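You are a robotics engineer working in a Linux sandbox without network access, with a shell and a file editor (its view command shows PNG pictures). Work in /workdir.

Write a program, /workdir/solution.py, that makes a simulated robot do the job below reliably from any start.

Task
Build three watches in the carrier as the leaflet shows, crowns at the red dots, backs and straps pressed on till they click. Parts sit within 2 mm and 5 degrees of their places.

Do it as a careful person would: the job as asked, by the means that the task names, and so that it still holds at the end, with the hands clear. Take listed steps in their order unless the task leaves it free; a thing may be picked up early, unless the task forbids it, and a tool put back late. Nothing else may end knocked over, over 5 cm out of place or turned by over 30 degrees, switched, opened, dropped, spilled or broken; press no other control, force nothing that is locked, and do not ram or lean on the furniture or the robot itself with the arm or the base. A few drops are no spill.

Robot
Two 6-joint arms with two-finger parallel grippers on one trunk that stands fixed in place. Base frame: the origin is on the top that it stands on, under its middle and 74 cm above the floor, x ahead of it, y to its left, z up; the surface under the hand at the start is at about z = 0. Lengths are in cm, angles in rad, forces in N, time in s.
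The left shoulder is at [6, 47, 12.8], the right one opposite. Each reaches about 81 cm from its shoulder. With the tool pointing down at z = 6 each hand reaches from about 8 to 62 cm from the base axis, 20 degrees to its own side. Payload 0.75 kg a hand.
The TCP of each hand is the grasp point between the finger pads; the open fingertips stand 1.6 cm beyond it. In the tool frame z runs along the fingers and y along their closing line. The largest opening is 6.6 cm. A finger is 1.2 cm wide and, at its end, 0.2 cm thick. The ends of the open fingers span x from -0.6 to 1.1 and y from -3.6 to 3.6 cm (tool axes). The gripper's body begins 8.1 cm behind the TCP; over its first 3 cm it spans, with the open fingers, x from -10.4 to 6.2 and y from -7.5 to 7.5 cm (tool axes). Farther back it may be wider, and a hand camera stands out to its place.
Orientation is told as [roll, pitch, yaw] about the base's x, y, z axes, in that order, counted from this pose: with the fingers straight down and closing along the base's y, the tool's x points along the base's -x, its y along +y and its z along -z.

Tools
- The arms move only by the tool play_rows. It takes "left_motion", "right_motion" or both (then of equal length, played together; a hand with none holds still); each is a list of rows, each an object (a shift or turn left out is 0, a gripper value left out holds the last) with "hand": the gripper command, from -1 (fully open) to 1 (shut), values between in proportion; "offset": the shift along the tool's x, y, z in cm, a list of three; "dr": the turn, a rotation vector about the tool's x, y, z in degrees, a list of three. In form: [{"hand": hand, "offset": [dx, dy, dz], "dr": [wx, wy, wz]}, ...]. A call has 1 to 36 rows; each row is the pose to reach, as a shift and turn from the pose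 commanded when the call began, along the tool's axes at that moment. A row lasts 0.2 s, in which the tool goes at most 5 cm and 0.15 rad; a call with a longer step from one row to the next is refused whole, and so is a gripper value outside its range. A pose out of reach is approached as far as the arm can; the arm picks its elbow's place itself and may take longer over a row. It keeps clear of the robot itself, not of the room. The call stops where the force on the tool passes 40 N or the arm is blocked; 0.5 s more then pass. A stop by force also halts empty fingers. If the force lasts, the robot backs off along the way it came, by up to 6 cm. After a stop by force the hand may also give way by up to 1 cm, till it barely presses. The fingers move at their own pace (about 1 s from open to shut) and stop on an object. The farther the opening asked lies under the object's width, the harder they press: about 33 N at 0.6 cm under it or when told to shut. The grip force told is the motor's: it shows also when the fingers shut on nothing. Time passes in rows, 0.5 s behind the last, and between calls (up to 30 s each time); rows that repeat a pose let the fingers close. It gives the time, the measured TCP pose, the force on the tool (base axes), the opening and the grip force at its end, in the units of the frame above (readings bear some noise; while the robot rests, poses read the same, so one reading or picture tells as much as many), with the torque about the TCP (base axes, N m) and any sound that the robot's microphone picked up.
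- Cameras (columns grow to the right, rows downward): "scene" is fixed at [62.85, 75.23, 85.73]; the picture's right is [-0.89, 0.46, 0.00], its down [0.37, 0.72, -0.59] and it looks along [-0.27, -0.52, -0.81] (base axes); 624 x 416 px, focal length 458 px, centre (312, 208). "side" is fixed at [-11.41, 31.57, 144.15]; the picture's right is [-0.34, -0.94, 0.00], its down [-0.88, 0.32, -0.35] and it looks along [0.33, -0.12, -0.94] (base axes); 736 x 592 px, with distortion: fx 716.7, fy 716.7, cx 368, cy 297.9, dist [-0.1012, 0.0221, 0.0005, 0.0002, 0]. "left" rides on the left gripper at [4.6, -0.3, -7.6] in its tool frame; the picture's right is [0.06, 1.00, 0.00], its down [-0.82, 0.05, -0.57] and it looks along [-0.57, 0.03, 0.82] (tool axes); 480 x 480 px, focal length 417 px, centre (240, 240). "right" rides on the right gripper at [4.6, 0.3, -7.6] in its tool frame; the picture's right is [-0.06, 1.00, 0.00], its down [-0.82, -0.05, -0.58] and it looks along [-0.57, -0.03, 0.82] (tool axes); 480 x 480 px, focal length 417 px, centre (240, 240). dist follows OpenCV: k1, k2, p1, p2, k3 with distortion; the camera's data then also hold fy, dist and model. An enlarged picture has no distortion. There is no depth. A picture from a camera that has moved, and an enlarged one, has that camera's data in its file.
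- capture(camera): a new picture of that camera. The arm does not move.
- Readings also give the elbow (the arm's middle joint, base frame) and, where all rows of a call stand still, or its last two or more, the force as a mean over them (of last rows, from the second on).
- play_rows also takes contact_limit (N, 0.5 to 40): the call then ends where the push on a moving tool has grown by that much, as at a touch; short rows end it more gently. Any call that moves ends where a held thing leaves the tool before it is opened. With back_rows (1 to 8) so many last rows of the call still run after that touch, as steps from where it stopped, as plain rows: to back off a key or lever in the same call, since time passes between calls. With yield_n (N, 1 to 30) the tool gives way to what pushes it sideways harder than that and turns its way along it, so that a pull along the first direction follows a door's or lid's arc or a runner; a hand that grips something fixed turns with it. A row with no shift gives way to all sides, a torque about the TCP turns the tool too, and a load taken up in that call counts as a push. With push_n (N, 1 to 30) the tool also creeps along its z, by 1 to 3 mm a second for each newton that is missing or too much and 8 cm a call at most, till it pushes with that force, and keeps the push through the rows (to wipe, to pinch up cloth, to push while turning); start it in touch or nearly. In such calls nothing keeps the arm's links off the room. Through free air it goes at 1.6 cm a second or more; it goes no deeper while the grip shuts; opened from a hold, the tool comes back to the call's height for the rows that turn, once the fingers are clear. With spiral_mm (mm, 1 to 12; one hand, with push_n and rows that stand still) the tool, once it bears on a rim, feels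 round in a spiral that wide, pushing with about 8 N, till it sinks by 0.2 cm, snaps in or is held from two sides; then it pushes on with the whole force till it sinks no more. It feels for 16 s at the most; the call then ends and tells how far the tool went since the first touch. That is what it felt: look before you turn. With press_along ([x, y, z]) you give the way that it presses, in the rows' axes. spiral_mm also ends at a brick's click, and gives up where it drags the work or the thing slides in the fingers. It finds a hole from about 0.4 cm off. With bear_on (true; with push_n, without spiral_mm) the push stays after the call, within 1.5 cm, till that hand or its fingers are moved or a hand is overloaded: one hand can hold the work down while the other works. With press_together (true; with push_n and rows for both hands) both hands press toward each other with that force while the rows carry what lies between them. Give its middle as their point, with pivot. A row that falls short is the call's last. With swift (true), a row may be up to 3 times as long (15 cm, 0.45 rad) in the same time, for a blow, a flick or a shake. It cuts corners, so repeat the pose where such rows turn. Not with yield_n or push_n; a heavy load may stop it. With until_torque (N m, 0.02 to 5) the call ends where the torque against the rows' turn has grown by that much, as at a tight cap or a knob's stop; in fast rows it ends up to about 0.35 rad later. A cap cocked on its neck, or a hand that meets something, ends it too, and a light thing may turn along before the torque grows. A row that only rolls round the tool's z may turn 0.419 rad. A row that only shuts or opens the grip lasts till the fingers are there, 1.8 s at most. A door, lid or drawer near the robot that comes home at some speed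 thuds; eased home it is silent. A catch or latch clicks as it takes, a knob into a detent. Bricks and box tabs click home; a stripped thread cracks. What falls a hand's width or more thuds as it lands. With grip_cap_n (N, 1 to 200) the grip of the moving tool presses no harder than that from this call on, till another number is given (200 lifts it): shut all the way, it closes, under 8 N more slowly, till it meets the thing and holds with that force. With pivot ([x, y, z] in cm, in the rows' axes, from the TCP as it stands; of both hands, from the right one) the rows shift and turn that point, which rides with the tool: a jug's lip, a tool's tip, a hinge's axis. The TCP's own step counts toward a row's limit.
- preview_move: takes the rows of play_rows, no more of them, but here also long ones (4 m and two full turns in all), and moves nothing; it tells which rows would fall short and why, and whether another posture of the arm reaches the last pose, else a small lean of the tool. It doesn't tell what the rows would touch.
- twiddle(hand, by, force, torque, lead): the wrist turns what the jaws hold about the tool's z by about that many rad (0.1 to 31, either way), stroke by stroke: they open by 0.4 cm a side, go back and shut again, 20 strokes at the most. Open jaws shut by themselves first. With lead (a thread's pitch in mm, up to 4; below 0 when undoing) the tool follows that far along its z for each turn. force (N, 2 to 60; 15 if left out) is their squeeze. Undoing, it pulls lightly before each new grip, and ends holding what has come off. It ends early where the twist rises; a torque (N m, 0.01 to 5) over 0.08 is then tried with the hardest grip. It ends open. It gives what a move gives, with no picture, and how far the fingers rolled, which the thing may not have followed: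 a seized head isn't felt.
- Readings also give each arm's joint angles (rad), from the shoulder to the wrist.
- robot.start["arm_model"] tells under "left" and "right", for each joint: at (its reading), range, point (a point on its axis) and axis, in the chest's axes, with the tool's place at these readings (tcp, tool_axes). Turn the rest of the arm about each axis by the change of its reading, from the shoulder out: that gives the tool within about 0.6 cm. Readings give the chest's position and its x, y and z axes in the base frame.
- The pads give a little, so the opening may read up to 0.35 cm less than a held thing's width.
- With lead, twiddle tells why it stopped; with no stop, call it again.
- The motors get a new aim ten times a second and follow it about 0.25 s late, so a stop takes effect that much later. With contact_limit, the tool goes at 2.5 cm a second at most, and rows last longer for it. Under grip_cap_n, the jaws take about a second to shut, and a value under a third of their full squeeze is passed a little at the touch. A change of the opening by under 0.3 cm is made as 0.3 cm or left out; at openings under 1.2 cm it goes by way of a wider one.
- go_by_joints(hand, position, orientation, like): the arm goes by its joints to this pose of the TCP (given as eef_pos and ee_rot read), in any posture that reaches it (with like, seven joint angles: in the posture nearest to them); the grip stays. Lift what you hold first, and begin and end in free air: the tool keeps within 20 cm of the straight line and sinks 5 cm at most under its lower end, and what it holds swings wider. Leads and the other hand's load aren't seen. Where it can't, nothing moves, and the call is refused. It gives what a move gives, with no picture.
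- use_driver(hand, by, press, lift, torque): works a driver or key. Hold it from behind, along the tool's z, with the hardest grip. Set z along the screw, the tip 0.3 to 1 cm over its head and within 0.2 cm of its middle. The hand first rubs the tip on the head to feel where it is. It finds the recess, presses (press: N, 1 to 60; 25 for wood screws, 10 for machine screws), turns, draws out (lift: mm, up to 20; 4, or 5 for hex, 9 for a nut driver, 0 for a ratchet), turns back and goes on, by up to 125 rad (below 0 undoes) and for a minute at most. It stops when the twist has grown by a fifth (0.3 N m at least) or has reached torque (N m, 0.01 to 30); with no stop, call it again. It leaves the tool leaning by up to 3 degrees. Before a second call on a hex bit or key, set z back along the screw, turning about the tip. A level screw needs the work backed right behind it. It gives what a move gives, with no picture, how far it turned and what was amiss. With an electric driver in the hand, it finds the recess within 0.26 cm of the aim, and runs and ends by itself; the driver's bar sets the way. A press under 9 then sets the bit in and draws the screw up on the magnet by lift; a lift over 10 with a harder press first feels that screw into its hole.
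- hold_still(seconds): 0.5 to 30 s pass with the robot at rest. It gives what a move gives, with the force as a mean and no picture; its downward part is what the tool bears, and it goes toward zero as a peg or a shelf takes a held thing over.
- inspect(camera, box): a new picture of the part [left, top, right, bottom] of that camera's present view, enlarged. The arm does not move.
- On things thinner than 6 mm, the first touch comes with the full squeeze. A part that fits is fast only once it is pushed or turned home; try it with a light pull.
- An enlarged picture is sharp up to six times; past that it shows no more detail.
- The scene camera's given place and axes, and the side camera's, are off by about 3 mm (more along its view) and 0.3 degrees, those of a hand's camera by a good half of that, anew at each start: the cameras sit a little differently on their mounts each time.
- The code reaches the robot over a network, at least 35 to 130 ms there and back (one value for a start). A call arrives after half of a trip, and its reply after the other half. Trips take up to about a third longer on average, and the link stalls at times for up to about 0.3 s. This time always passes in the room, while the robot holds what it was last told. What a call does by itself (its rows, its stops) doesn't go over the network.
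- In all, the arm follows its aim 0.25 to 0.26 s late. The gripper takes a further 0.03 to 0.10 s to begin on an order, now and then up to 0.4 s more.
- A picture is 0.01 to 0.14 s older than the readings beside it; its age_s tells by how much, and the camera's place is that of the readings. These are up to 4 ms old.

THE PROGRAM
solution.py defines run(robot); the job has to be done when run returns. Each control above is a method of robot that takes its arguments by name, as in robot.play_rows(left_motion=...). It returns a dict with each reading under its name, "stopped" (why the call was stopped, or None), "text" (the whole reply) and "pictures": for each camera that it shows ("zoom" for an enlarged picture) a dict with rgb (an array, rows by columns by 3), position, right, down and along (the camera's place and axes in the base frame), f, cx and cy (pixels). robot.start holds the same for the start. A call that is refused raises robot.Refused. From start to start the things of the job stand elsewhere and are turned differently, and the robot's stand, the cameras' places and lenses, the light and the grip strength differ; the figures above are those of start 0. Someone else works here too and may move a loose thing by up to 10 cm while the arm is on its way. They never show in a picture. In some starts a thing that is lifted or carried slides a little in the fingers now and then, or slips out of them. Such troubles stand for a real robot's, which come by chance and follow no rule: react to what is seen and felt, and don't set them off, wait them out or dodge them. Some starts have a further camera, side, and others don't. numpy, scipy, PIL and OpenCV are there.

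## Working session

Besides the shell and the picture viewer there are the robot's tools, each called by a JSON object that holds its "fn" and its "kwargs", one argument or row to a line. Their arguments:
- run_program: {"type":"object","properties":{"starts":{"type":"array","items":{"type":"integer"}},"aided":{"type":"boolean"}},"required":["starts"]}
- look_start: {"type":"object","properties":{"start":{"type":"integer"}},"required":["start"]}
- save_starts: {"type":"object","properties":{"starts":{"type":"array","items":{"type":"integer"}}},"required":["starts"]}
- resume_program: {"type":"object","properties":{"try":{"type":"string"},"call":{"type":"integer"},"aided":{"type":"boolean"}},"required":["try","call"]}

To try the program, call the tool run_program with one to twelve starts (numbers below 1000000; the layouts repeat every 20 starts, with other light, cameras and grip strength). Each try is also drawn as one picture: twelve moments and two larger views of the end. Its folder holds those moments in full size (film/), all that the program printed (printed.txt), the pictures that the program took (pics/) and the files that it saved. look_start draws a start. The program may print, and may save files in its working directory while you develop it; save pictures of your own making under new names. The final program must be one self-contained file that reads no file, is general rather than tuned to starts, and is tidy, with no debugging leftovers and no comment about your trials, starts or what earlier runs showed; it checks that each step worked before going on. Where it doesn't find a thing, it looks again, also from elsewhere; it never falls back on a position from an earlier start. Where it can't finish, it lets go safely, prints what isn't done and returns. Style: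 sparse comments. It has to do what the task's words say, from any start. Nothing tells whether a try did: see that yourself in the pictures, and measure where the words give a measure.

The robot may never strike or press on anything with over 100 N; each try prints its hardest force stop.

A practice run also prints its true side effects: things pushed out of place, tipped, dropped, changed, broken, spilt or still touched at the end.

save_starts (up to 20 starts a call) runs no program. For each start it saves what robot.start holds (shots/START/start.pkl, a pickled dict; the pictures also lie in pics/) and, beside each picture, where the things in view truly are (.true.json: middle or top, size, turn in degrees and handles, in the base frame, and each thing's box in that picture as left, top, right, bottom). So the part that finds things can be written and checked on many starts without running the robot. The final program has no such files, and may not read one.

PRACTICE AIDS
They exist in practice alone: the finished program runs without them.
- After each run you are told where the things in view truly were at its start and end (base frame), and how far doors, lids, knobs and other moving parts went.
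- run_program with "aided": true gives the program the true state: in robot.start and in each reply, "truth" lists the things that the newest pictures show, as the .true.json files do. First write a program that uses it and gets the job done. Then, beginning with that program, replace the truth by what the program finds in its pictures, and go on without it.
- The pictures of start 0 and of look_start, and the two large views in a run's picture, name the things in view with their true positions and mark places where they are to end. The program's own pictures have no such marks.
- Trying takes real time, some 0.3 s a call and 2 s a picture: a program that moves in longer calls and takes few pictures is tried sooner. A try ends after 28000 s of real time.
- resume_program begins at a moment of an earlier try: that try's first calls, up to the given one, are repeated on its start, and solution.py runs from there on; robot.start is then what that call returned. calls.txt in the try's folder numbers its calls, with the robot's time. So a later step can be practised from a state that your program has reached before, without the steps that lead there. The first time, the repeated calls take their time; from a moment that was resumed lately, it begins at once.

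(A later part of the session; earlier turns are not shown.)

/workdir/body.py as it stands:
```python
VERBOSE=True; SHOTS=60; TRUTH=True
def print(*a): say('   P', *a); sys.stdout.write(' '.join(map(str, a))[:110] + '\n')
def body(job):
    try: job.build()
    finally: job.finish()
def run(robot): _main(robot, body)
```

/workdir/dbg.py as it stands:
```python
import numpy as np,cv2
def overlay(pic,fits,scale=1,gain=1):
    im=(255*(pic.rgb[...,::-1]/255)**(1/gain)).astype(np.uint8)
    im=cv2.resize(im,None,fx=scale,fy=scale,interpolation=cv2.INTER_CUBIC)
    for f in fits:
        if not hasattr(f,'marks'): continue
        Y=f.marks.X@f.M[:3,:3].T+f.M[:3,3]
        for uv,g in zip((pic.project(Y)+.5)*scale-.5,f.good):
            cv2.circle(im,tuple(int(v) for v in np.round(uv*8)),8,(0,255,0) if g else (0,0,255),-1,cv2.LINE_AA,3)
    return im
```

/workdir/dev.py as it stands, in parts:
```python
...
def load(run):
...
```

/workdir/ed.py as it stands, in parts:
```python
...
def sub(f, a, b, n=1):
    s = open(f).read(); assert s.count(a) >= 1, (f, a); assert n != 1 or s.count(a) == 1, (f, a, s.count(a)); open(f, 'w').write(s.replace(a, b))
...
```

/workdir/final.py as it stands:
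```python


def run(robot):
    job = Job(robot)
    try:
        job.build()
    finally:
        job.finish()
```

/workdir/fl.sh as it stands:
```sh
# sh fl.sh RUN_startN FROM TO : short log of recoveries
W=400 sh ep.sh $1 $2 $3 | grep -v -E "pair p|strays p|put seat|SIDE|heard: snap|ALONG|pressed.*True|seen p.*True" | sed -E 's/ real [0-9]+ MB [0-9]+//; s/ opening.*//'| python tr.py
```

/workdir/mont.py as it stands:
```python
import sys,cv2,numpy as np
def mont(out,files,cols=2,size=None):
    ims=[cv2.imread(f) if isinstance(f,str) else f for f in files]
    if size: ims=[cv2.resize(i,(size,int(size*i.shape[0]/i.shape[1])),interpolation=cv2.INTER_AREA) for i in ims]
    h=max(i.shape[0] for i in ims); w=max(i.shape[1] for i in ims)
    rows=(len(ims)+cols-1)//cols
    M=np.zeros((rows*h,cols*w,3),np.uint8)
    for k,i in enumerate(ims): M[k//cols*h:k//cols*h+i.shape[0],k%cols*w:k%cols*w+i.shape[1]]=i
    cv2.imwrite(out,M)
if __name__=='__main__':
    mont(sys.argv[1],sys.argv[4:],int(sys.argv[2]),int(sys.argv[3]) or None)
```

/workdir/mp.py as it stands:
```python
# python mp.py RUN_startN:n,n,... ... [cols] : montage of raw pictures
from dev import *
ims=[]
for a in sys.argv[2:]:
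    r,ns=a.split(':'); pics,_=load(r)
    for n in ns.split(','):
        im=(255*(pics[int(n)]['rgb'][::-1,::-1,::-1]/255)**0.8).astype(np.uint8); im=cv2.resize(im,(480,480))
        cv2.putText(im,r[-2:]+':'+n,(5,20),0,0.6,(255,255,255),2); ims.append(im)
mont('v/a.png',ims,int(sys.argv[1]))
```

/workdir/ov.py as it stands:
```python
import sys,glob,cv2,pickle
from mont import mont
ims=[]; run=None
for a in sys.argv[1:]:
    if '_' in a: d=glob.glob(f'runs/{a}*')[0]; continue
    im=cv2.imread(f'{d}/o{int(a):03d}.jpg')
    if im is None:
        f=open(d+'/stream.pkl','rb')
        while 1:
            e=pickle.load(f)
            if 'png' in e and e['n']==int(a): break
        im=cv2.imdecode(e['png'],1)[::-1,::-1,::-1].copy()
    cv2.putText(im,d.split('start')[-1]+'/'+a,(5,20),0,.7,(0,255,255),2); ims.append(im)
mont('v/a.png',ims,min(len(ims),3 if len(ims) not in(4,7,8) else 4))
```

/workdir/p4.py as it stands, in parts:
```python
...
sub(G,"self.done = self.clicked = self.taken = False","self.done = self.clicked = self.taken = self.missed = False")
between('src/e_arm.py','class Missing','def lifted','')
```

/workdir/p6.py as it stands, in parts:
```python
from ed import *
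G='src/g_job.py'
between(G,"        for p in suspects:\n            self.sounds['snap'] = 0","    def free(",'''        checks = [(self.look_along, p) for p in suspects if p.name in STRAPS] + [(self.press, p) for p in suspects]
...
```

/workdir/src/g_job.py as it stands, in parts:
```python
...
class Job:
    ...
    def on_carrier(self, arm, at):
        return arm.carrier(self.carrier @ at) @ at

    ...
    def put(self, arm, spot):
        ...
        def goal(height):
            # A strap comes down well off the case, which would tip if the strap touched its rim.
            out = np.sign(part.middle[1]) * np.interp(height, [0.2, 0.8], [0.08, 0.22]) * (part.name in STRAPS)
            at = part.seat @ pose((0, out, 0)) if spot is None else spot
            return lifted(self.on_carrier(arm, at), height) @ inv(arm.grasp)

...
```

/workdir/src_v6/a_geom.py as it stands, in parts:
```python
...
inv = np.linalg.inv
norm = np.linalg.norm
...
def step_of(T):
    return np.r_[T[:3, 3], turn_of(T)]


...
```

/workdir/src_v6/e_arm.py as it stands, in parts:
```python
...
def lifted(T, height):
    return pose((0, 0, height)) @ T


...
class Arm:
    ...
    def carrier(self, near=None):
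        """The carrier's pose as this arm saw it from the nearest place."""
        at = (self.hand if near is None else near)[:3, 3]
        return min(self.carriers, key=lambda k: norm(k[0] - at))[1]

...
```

```bash
cd /workdir && awk '{t=substr($0,2,4)+0} t>=854&&t<=1015' runs/050_start108/log.txt | grep -v "fit p.*carrier" | sed -E 's/ +/ /g; s/\[ /[/g' | cut -c1-140; python mp.py 4 050_start108:243,244,248,262,263,269,270,279
```

```text
[854 c622] picked buckle strap of the pink watch right heading 90 lean 0 opening 2.14 8.9 [-0.02 -0. 0.01] [-0. 0.1 0. ]
[858 c624] fit p239 buckle share 0.99 n 75 err 0.34 moved [-0.02 0.01 0.01] [0.2 0. 0.4]
[863 c628] fit p240 buckle share 0.97 n 73 err 0.25 moved [-0.01 0.01 0.02] [0.2 -0. 0.1]
[867 c632] fit p241 buckle share 0.99 n 75 err 0.29 moved [-0. 0.01 0.02] [0.3 -0. 0. ]
[869 c634] fit p242 buckle share 0.99 n 74 err 0.29 moved [-0. 0. 0.02] [0.2 -0. 0. ]
[869 c634] servo True p242 [-0.06 -0.03 -0. ] [-0.2 -0.4 -0.3] r 41
[870 c636] fit p243 buckle share 0.99 n 79 err 0.27 moved [0. 0. 0.01] [0.1 -0. -0. ]
[870 c636] servo True p243 [-0.08 -0.02 0.08] [-0.1 0. -0.2] r 41
[872 c637] fingers 2.94 -> 2.94 0.1 [29.59 -13.06 2.16 -4.4 ]
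[875 c640] fit p244 watch share 0.84 n 73 err 0.44 moved [-0. 0.02 0. ] [-0. 0. -0.1]
[875 c640] fit p244 buckle share 0.99 n 138 err 0.21 moved [0.01 0.01 0.1 ] [1.8 0. -0.2]
[875 c640] seen p244 buckle [0.04 -0.17 0.22] [1.8 -0.1 -0.4] True
[875 c640] put seat
[887 c648] servo True p247 [-0.02 0.09 -0.03] [0.3 0.2 -0.1] r 45
[890 c650] press [2.8, 2.2, 9.1] [34.83 -12.96 2.47 -94.2 ]
[891 c651] press [-1.4, -2.3, 10.5] [34.81 -12.97 2.46 -94.2 ]
[893 c652] press [1.4, 1.2, 16.3] [34.81 -12.99 2.44 -94.43]
[894 c653] press [2.9, 3.4, 21.9] [34.84 -12.99 2.39 -94.43]
[896 c654] press [4.2, 6.6, 26.6] [34.84 -13.02 2.36 -94.31]
[897 c655] press [3.8, 6.0, 30.7] [34.83 -13.03 2.37 -94.19]
[899 c656] press [0.3, 2.8, 27.0] [34.81 -13.02 2.36 -94.03]
[900 c657] press [3.0, 4.7, 31.0] [34.81 -13.03 2.36 -94.03]
[901 c658] EVENT stopped in row 4 (right hand): the force on the tool passed its limit at 40 N (the reading []
[901 c658] press [-2.3, -2.6, 0.8] [34.8 -13.03 2.39 -94.03]
[909 c664] fit p248 watch share 0.80 n 59 err 0.49 moved [0.04 -0.09 -0. ] [0. 0. -0.1]
[909 c664] fit p248 buckle share 0.86 n 102 err 0.61 moved [0.02 -0.14 0. ] [0.2 -0.1 -0.5]
[909 c664] ALONG p248 buckle pink [0.02 -0.14 0. ] [0.2 -0.1 -0.5] case [0.02 -0.02 0. ] [0. 0. -0.1] True
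[909 c664] pressed buckle strap of the pink watch False
[916 c671] servo True p251 [-0.03 0.09 0.04] [0.5 0.1 0.4] r 45
[923 c673] press [-3.5, -3.3, 8.0] [35.02 -13.29 2.73 -93.41]
[924 c674] press [-2.8, -1.9, -1.3] [35.07 -13.24 2.73 -93.29]
[928 c677] fit p252 watch share 0.86 n 73 err 0.48 moved [-0.06 0.07 -0.02] [0.9 1. 0.5]
[928 c677] seen p252 case [-0.05 0.05 -0.02] [0.9 1. 0.3] True
[928 c677] fit p252 watch share 0.91 n 116 err 0.66 moved [0.01 -0. 0. ] [0. 0. -0.3]
[928 c677] nudged case of the pink watch proud inf
[935 c683] servo True p254 [0.01 0.08 0.06] [0.1 0.1 0.3] r 45
[938 c685] press [-1.2, -0.3, 5.4] [34.86 -13.05 2.4 -93.36]
[940 c686] press [1.5, 1.7, 12.4] [34.86 -13.06 2.39 -93.37]
[941 c687] press [0.9, 0.8, 14.9] [34.87 -13.07 2.38 -93.37]
[943 c688] press [1.0, 2.0, 18.4] [34.9 -13.07 2.37 -93.38]
[944 c689] press [2.6, 2.8, 21.2] [34.93 -13.05 2.37 -93.49]
[946 c690] press [3.0, 4.3, 25.9] [34.95 -13.05 2.36 -93.49]
[947 c691] press [5.9, 8.3, 31.4] [34.97 -13.05 2.34 -93.49]
[948 c692] press [5.4, 7.0, 33.9] [34.97 -13.05 2.34 -93.49]
[950 c693] press [6.8, 9.6, 36.5] [34.98 -13.05 2.33 -93.49]
[951 c694] press [-2.1, -3.0, -2.6] [34.81 -13.1 2.5 -93.59]
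[955 c697] fit p255 watch share 0.79 n 56 err 0.55 moved [0.06 -0.06 0. ] [0. 0. -0.2]
[955 c697] fit p255 buckle share 0.99 n 137 err 0.32 moved [0.06 -0.29 -0.07] [1.7 0.5 0.3]
[955 c697] ALONG p255 buckle pink [0.06 -0.29 -0.07] [1.7 0.5 0.3] case [0.02 -0.01 0. ] [0. 0. -0.2] True
[955 c697] pressed buckle strap of the pink watch False
[961 c699] fit p256 buckle share 1.00 n 131 err 0.42 moved [0.02 0.11 0.03] [-0.7 -0.1 -0.1]
[963 c700] fingers 3.20 -> 3.22 0.1 [29.26 -12.79 4.83 -3.6 ]
[966 c703] fit p257 buckle share 0.99 n 128 err 0.25 moved [-0. -0. 0.02] [-0.4 -0. -0.1]
[966 c703] servo True p257 [-0.03 -0.07 0.03] [-0. -0.2 0.3] r 41
[968 c705] fit p258 buckle share 1.00 n 131 err 0.33 moved [-0. -0.01 0.01] [-0.2 -0. -0.1]
[968 c705] servo True p258 [0.01 -0.03 0.06] [-0.1 -0.1 0.4] r 41
[970 c706] fingers 0.00 -> 2.14 9.3 [29.5 -13.14 1.8 -3.27]
[972 c707] picked buckle strap of the pink watch right heading 90 lean 0 opening 2.14 8.7 [0.02 0. -0.06] [0. 0.1 0. ]
[974 c709] fit p259 buckle share 0.97 n 76 err 0.38 moved [-0. -0. -0.01] [-0.3 0. 0.2]
[979 c713] fit p260 buckle share 0.99 n 75 err 0.34 moved [0. -0. -0.] [-0.1 -0. -0. ]
[979 c713] servo True p260 [-0.03 -0.02 -0. ] [-0.3 0.1 0.3] r 41
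[980 c715] fit p261 buckle share 0.88 n 73 err 0.48 moved [-0.01 -0.02 -0.02] [0.7 -0. -0. ]
[982 c717] fit p262 buckle share 0.94 n 82 err 0.51 moved [0.01 0.02 0.03] [0.7 -0. -0.1]
[982 c717] servo True p262 [-0. 0.15 0.12] [0.3 -1.5 0.1] r 42
[983 c718] fingers 2.94 -> 2.94 0.1 [29.59 -12.69 2.13 -4.19]
[986 c721] fit p263 watch share 0.81 n 67 err 0.31 moved [0. 0.04 0. ] [-0. 0. 0.1]
[986 c721] fit p263 buckle share 0.87 n 122 err 0.46 moved [-0.01 0.05 0.14] [0.9 -0.1 -0.2]
[986 c721] seen p263 buckle [-0.44 -0.18 0.26] [2.4 0.3 -0.3] False
[986 c721] put seat
[989 c723] fit p264 buckle share 0.90 n 111 err 0.46 moved [0.02 0.01 0. ] [0. -0. -0.1]
[992 c724] fingers 3.20 -> 3.1 0.0 [29.43 -12.3 5.02 -3.93]
[995 c727] fit p265 buckle share 0.84 n 110 err 0.54 moved [-0.02 -0.01 0. ] [-0. -0. 0.1]
[995 c727] servo True p265 [0.04 0.06 0.08] [-0.1 0.1 -0.1] r 42
[997 c729] fit p266 buckle share 0.83 n 110 err 0.53 moved [-0. -0.01 0. ] [0.1 0. 0. ]
[997 c729] servo True p266 [-0.01 -0.08 0.02] [-0.3 -0. -0.1] r 42
[999 c730] fingers 0.00 -> 2.15 8.1 [29.45 -12.63 1.95 -4.2 ]
[1000 c731] picked buckle strap of the pink watch right heading 90 lean 0 opening 2.15 7.9 [-0.01 0. -0.1 ] [-0. 0. 0.]
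[1002 c733] fit p267 buckle share 0.98 n 71 err 0.43 moved [0.02 0.05 -0.01] [0.6 0. -0.2]
[1006 c736] fit p268 buckle share 0.96 n 76 err 0.41 moved [0.01 0.03 0.04] [0.5 -0. -0.1]
[1006 c736] servo True p268 [0.02 -0.02 -0.04] [0. -0.2 -0.1] r 41
[1008 c738] fit p269 buckle share 0.93 n 80 err 0.46 moved [0. 0.01 0.05] [0.5 -0. -0.1]
[1008 c738] servo True p269 [0.02 0.04 0.12] [-0.3 -0.6 -0.4] r 42
[1009 c739] fingers 2.95 -> 2.95 0.0 [29.49 -12.68 2.08 -3.76]
[1012 c742] fit p270 watch share 0.88 n 52 err 0.41 moved [-0.01 0.01 0. ] [-0. -0. -0.7]
[1012 c742] fit p270 buckle share 0.99 n 133 err 0.58 moved [0.01 -0.01 0.23] [2. 0. -0.3]
[1012 c742] seen p270 buckle [-0.26 -0.18 0.35] [2.6 -0.2 -0.1] False
[1012 c742] put seat
[1015 c744] fit p271 buckle share 0.99 n 113 err 0.53 moved [0.01 0. 0. ] [0. -0. -0.2]
```

View /workdir/v/a.png

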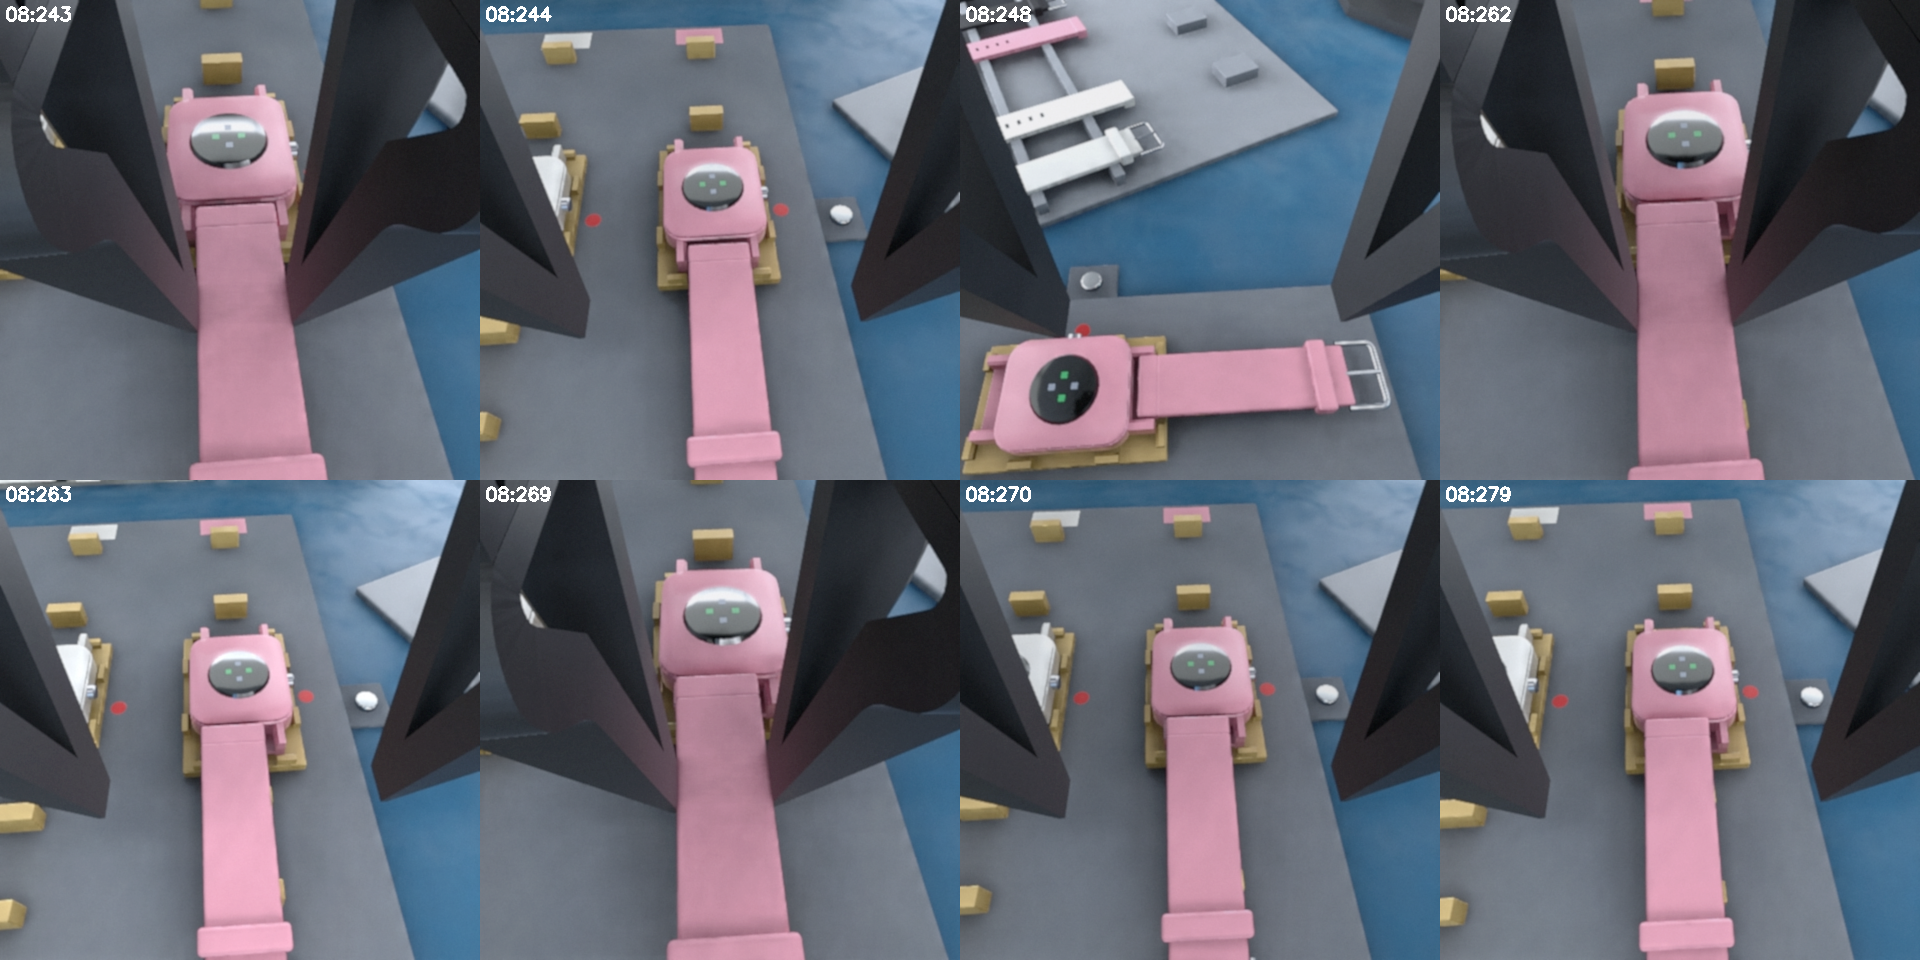

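```bash
cd /workdir && grep -E "fit p(24[0-4]|259|26[0-3]|26[7-9]) carrier" runs/050_start108/log.txt | sed -E 's/ +/ /g; s/\[ /[/g' | cut -c1-120; python ov.py 050_start108 243 260 262 269
```

```text
[863 c628] fit p240 carrier share 0.98 n 103 err 0.28 moved [-0. 0.03 -0.02] [-0. -0. -0.]
[867 c632] fit p241 carrier share 0.99 n 102 err 0.35 moved [0. 0. 0.03] [0.1 0.1 0. ]
[869 c634] fit p242 carrier share 0.97 n 102 err 0.31 moved [0. 0. -0.02] [-0. -0.1 -0. ]
[870 c636] fit p243 carrier share 1.00 n 85 err 0.41 moved [-0.01 0. -0.02] [-0. 0.1 0. ]
[875 c640] fit p244 carrier share 0.83 n 281 err 0.58 moved [0.09 -0. 0.02] [0.2 -0. -0.1]
[974 c709] fit p259 carrier share 0.85 n 131 err 0.40 moved [-0. -0.01 -0.03] [-0.1 -0.3 -0. ]
[974 c709] fit p259 carrier share 0.85 n 130 err 0.40 moved [-0. 0. -0.] [0. -0. 0.]
[979 c713] fit p260 carrier share 1.00 n 101 err 0.35 moved [-0.01 -0.01 0.07] [0. 0.2 -0. ]
[980 c715] fit p261 carrier share 0.95 n 81 err 0.30 moved [-0.01 0.02 -0.08] [-0.1 -0.1 0. ]
[982 c717] fit p262 carrier share 0.91 n 85 err 0.37 moved [0. 0. 0.01] [0. 0.1 0. ]
[986 c721] fit p263 carrier share 0.83 n 294 err 0.58 moved [0.07 -0.01 0.04] [0.1 -0.1 -0. ]
[1002 c733] fit p267 carrier share 0.87 n 131 err 0.43 moved [0.03 0.01 -0.06] [-0. -0.6 -0. ]
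[1002 c733] fit p267 carrier share 0.87 n 131 err 0.43 moved [-0. 0. 0.] [-0. -0. -0.]
[1006 c736] fit p268 carrier share 0.99 n 86 err 0.33 moved [0.01 0.01 -0.03] [0. -0.1 -0. ]
[1008 c738] fit p269 carrier share 1.00 n 77 err 0.33 moved [-0.02 0.02 0.01] [-0. 0.3 0. ]
```

View /workdir/v/a.png

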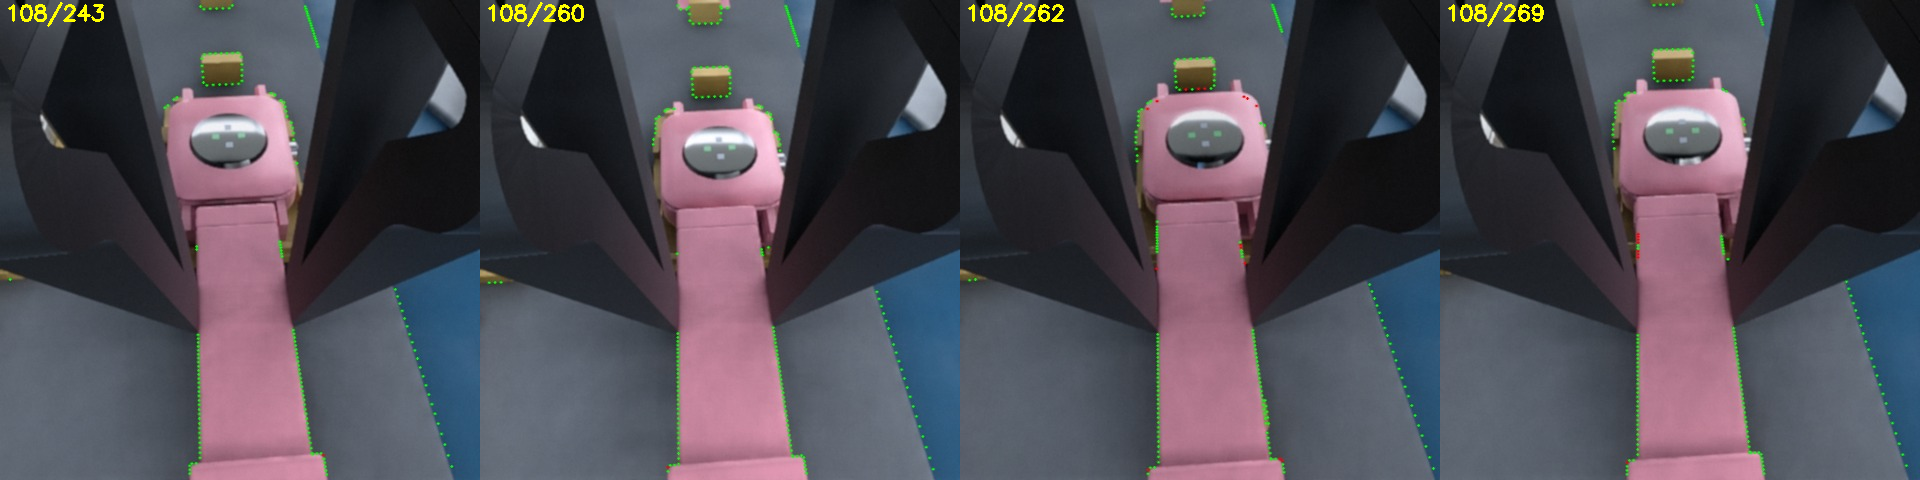

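```bash
cd /workdir && python - <<'E'
from dev import *
pics,L=load('050_start108')
for n in (238,242,243,244,248,252,255,256,260,262,263,269,270):
    es=[e for e in L if e['n']==n and e['name']=='carrier']
    if not es: continue
    e=es[-1]; C=e['M']; s='%d '%n
    for nm,t,M in e['others']:
        if t=='pink' and nm in('watch','case'): d=step_of(inv(e['M0'])@M); s+=' was %s %s'%(np.round(d[:3],2),np.round(deg(d[3:]),1))
    for g in L:
        if g['n']==n and g['name'] in('watch','buckle'): d=step_of(inv(C)@g['M']); s+=' | %s %s %s'%(g['name'],np.round(d[:3],2),np.round(deg(d[3:]),1))
    print(s)
E
```

```text
242  was [7.98 0.05 0.04] [0.  0.  0.1] | buckle [ 8.01 -2.58  1.24] [ 0.4 -0.1 -0.2]
243  was [7.98 0.05 0.04] [0.  0.  0.1] | buckle [ 8.01 -2.46  0.64] [ 0.  -0.1 -0.1]
244  was [7.98 0.05 0.04] [0.  0.  0.1] | watch [7.98 0.07 0.04] [0. 0. 0.] | buckle [ 8.01 -2.45  0.58] [ 1.8 -0.1 -0.4]
248  was [7.98 0.07 0.04] [0. 0. 0.] | watch [ 8.02 -0.02  0.04] [ 0.   0.  -0.1] | buckle [ 8.03 -2.51  0.36] [ 0.2 -0.  -0.7]
252  was [ 8.02 -0.02  0.04] [ 0.  -0.  -0.1] | watch [7.95 0.05 0.02] [0.9 1.  0.3] | watch [7.95 0.05 0.04] [0. 0. 0.]
255  was [7.95 0.05 0.04] [0. 0. 0.] | watch [ 8.02 -0.01  0.04] [ 0.   0.  -0.2] | buckle [ 8.06 -2.65  0.29] [1.7 0.5 0.1]
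256  was [ 8.02 -0.01  0.04] [ 0.   0.  -0.2] | buckle [ 8.08 -2.54  0.32] [1.  0.5 0. ]
260  was [ 8.02 -0.01  0.04] [ 0.   0.  -0.2] | buckle [ 7.75 -2.67  1.15] [-0.1 -0.3  0.1]
262  was [ 8.02 -0.01  0.04] [ 0.   0.  -0.2] | buckle [ 7.59 -2.54  0.67] [ 1.5  0.4 -0.2]
263  was [ 8.02 -0.01  0.04] [ 0.   0.  -0.2] | watch [8.02 0.03 0.04] [ 0.   0.  -0.1] | buckle [ 7.58 -2.5   0.62] [ 2.4  0.3 -0.3]
269  was [8.02 0.03 0.04] [ 0.   0.  -0.1] | buckle [ 7.7  -2.47  0.65] [ 0.6 -0.2 -0.5]
270  was [8.02 0.03 0.04] [ 0.   0.  -0.1] | watch [8.01 0.05 0.04] [ 0.   0.  -0.8] | buckle [ 7.71 -2.48  0.71] [ 2.6 -0.2 -0.8]
```

```bash
cd /workdir && python - <<'E'
from ed import *
sub('src/g_job.py',"return lifted(self.on_carrier(arm, at), height) @ inv(arm.grasp)","return self.on_carrier(arm, lifted(at, height) @ inv(arm.grasp))")
sub('src/e_arm.py','''        """The carrier's pose as this arm saw it from the nearest place."""
        at = (self.hand if near is None else near)[:3, 3]
        return min(self.carriers, key=lambda k: norm(k[0] - at))[1]''','''        """The carrier's pose as this arm saw it from the nearest place, and rather lately than before."""
        at = (self.hand if near is None else near)[:3, 3]
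        return min(self.carriers, key=lambda k: norm(k[0] - at) - 3 * (k is self.carriers[-1]))[1]''')
E
W=400 sh ep.sh 050_start106 880 1460 | sed -E 's/ real [0-9]+ MB [0-9]+//; s/ opening.*//' | grep -v "put seat\|strays p\|pair p" | cut -c1-125
```

```text
894 servo False p225 [-0.03 -0.05 0.33] [-0.5 -0.7 0. ] r 55
897 picked back black left heading 180 lean 6
908 seen p229 back [-0.01 0.01 0.11] [0.4 -1.2 1.2] True
919 EVENT ['heard: snap']
924 seen p232 back [-0.01 -0. -0. ] [0. -1.6 1.5] True
924 pressed back black True
924 INSTALL back black True
936 FOUND back white [23.62 -26.52 1.53 -70.81] p233
948 picked back white right heading 180 lean 6
962 seen p240 back [0. -0.02 0.12] [-0.1 -0.7 -0.3] True
974 EVENT ['heard: snap']
979 seen p243 back [-0.01 0. 0.01] [-0. -0.6 -0.4] True
979 pressed back white True
979 INSTALL back white True
987 FOUND buckle strap pink [40.92 -27.18 0.8 -71.05] p244
999 picked buckle strap pink right heading 90 lean 0
1020 seen p253 buckle [-0.03 -0.14 0.12] [1.9 0.4 -0.4] True
1038 EVENT ['heard: snap']
1044 ALONG p256 buckle pink [0. -0.02 -0.07] [1.5 -0.3 -1.1] case [0.04 -0.04 0. ] [-0. -0. -0.1] True
1044 pressed buckle strap pink True
1044 INSTALL buckle strap pink True
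1049 FOUND buckle strap black [43.26 -36.08 0.93 -70.84] p257
1062 picked buckle strap black right heading 90 lean 0
1075 seen p264 buckle [12.37 -0.93 -0.6 ] [1.5 -0.3 0.2] away
1075 put [4. -3.3]
1096 picked buckle strap black left heading 90 lean 6
1110 seen p272 case [0.13 0.41 0.07] [-0.7 -1.5 -2.6] False
1110 seen p272 buckle [0. -0.52 0.14] [2.8 1.8 2.6] False
1128 seen p275 case [0.06 0.59 0.04] [1.2 -1.3 -3.8] False
1128 nudged case black proud inf
1143 seen p278 case [-0.02 0.75 0.02] [1.3 -1.5 -6.3] False
1143 nudged case black proud inf
1160 picked case black left heading -0 lean 0
1171 servo False p286 [0.2 -0.11 0.36] [-0.1 -0.4 0. ] r 49
1184 servo False p292 [0.18 -0.14 0.36] [-0.2 -0.2 -0.3] r 49
1199 servo False p297 [0.12 -0.07 0.42] [-0.2 -0.2 0.3] r 49
1207 servo False p301 [0.16 -0.16 0.4 ] [0.1 -0.3 0.2] r 49
1207 P the case black did not go down into its place
1227 seen p305 case [11.69 -9.04 -0.35] [-0.8 0.7 -0. ] away
1227 put [4. -8.6]
1240 picked case black left heading -0 lean 6
1268 servo False p316 [0.2 -0.21 0.44] [0.2 -0.4 0.2] r 49
1279 servo False p320 [0.16 -0.13 0.47] [-0. -0.1 0.6] r 49
1289 servo False p324 [0.17 -0.18 0.51] [-0.3 -0.1 0.3] r 49
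1300 servo False p329 [0.31 -0.29 0.51] [-0.5 -0.2 0.5] r 49
1300 P the case black did not go down into its place
1316 seen p333 case [3.89 8.6 -0.45] [-0.1 0.3 -0.1] away
1316 put [-4. 8.6]
1328 picked case black left heading -0 lean 12
1340 servo False p341 [0.16 -0.2 0.46] [-0.9 0.1 0.7] r 49
1349 servo False p345 [0.14 -0.12 0.49] [-0.7 -0.4 -0.2] r 49
1358 servo False p349 [0.21 -0.16 0.5 ] [-0.9 -0.5 0.2] r 49
1371 servo False p354 [0.14 -0.19 0.52] [-0.8 -0.5 0.1] r 49
1371 P the case black did not go down into its place
1391 seen p359 case [12.02 -8.83 -0.35] [-0.4 0.4 0.5] away
1391 put [4. -8.6]
1405 picked case black left heading -0 lean 6
1424 servo False p369 [0.12 -0.14 0.48] [-1. -0.3 -0.2] r 49
1435 servo False p374 [0.14 -0.14 0.47] [-0.9 -0.6 0.1] r 49
1444 servo False p379 [0.1 -0.17 0.46] [-0.8 -0.4 -0.1] r 49
1451 servo False p383 [0.1 -0.14 0.46] [-0.8 -0.5 -0.1] r 49
1451 P the case black did not go down into its place
```

```bash
cd /workdir; ls; wc -l src/*.py final.py; cat fin.sh mk.sh ep.sh
```

```text
an1.py
an10.py
an11.py
an12.py
an13.py
an14.py
an15.py
an2.py
an3.py
an4.py
an5.py
an6.py
an7.py
an8.py
an9.py
b1.pkl
body.py
body_drop.py
body_flip.py
body_main.py
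body_press.py
bundle.py
carriers.pkl
col.py
cov.pkl
cov.py
cov2.py
dbg.py
dev.py
dr.py
ed.py
ep.sh
exam.pkl
fin.sh
final.py
fl.sh
geo.py
hooks.py
kin.py
laid.pkl
lg.sh
lib0.py
lint.py
mem.txt
mk.sh
mont.py
mp.py
o1.txt
o2.txt
ov.py
p1.py
p2.py
p3.py
p4.py
p5.py
p6.py
pics
plot.py
pv.py
rec_044.pkl
resume.py
runs
sd.py
shapefit.py
shapes_p.py
shots
sm.sh
solution.py
src
src_v1
src_v2
src_v3
src_v4
src_v5
src_v6
st1.py
start0
survey.py
t1.py
t10.py
t11.py
t12.py
t13.py
t14.py
t15.py
t16.py
t17.py
t2.py
t20.py
t21.py
t3.py
t4.py
t5.py
t6.py
t7.py
t8.py
t9.py
td.py
te.py
tr.py
truth.py
ts.py
v
xd.py
xe.pkl
xe.py
xs.py
yd.py
ye.py
ye_back.pkl
ye_buckle.pkl
ye_case.pkl
ye_holed.pkl
ys.py
yt.py
zv.py
   146 src/a_geom.py
   219 src/b_view.py
   129 src/c_parts.py
   173 src/c_search.py
   203 src/c_stray.py
    50 src/d_kin.py
   270 src/e_arm.py
   973 src/g_job.py
     8 final.py
  2171 total
cd /workdir
cat src/*.py final.py | grep -v DEBUG > solution.py; python -c "import solution"
# sh mk.sh [RUN CALL]
cd /workdir
python - "$@" <<'P' > resume.py
import sys,glob,pickle,base64,os
if len(sys.argv)<3: print('RESUME=None')
else:
    f=glob.glob('runs/%s*'%sys.argv[1])[0]+'/state.pkl'; n=int(sys.argv[2])
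    print('RESUME=(%d,%r)'%(n,base64.b64encode(pickle.load(open(f,'rb'))[n]) if os.path.exists(f) else None))
P
cat src/*.py resume.py hooks.py survey.py body.py > solution.py; python -c "import solution"
# sh ep.sh RUN_startN FROM TO : the log between two times, without the routine lines
awk -v a=$2 -v b=$3 '{t=substr($0,2,4)+0} t>=a&&t<=b' runs/$1/log.txt | grep -v -E 'fit p|   press |   ! (pick|put|find|servo)|CELL|fingers [0-9.]+ ->|servo True' | sed -E 's/ +/ /g; s/\[ /[/g; s/^\[([0-9]+) c[0-9]+\]/\1/; s/ of the (\w+) watch/ \1/' | cut -c1-${W:-130}
```

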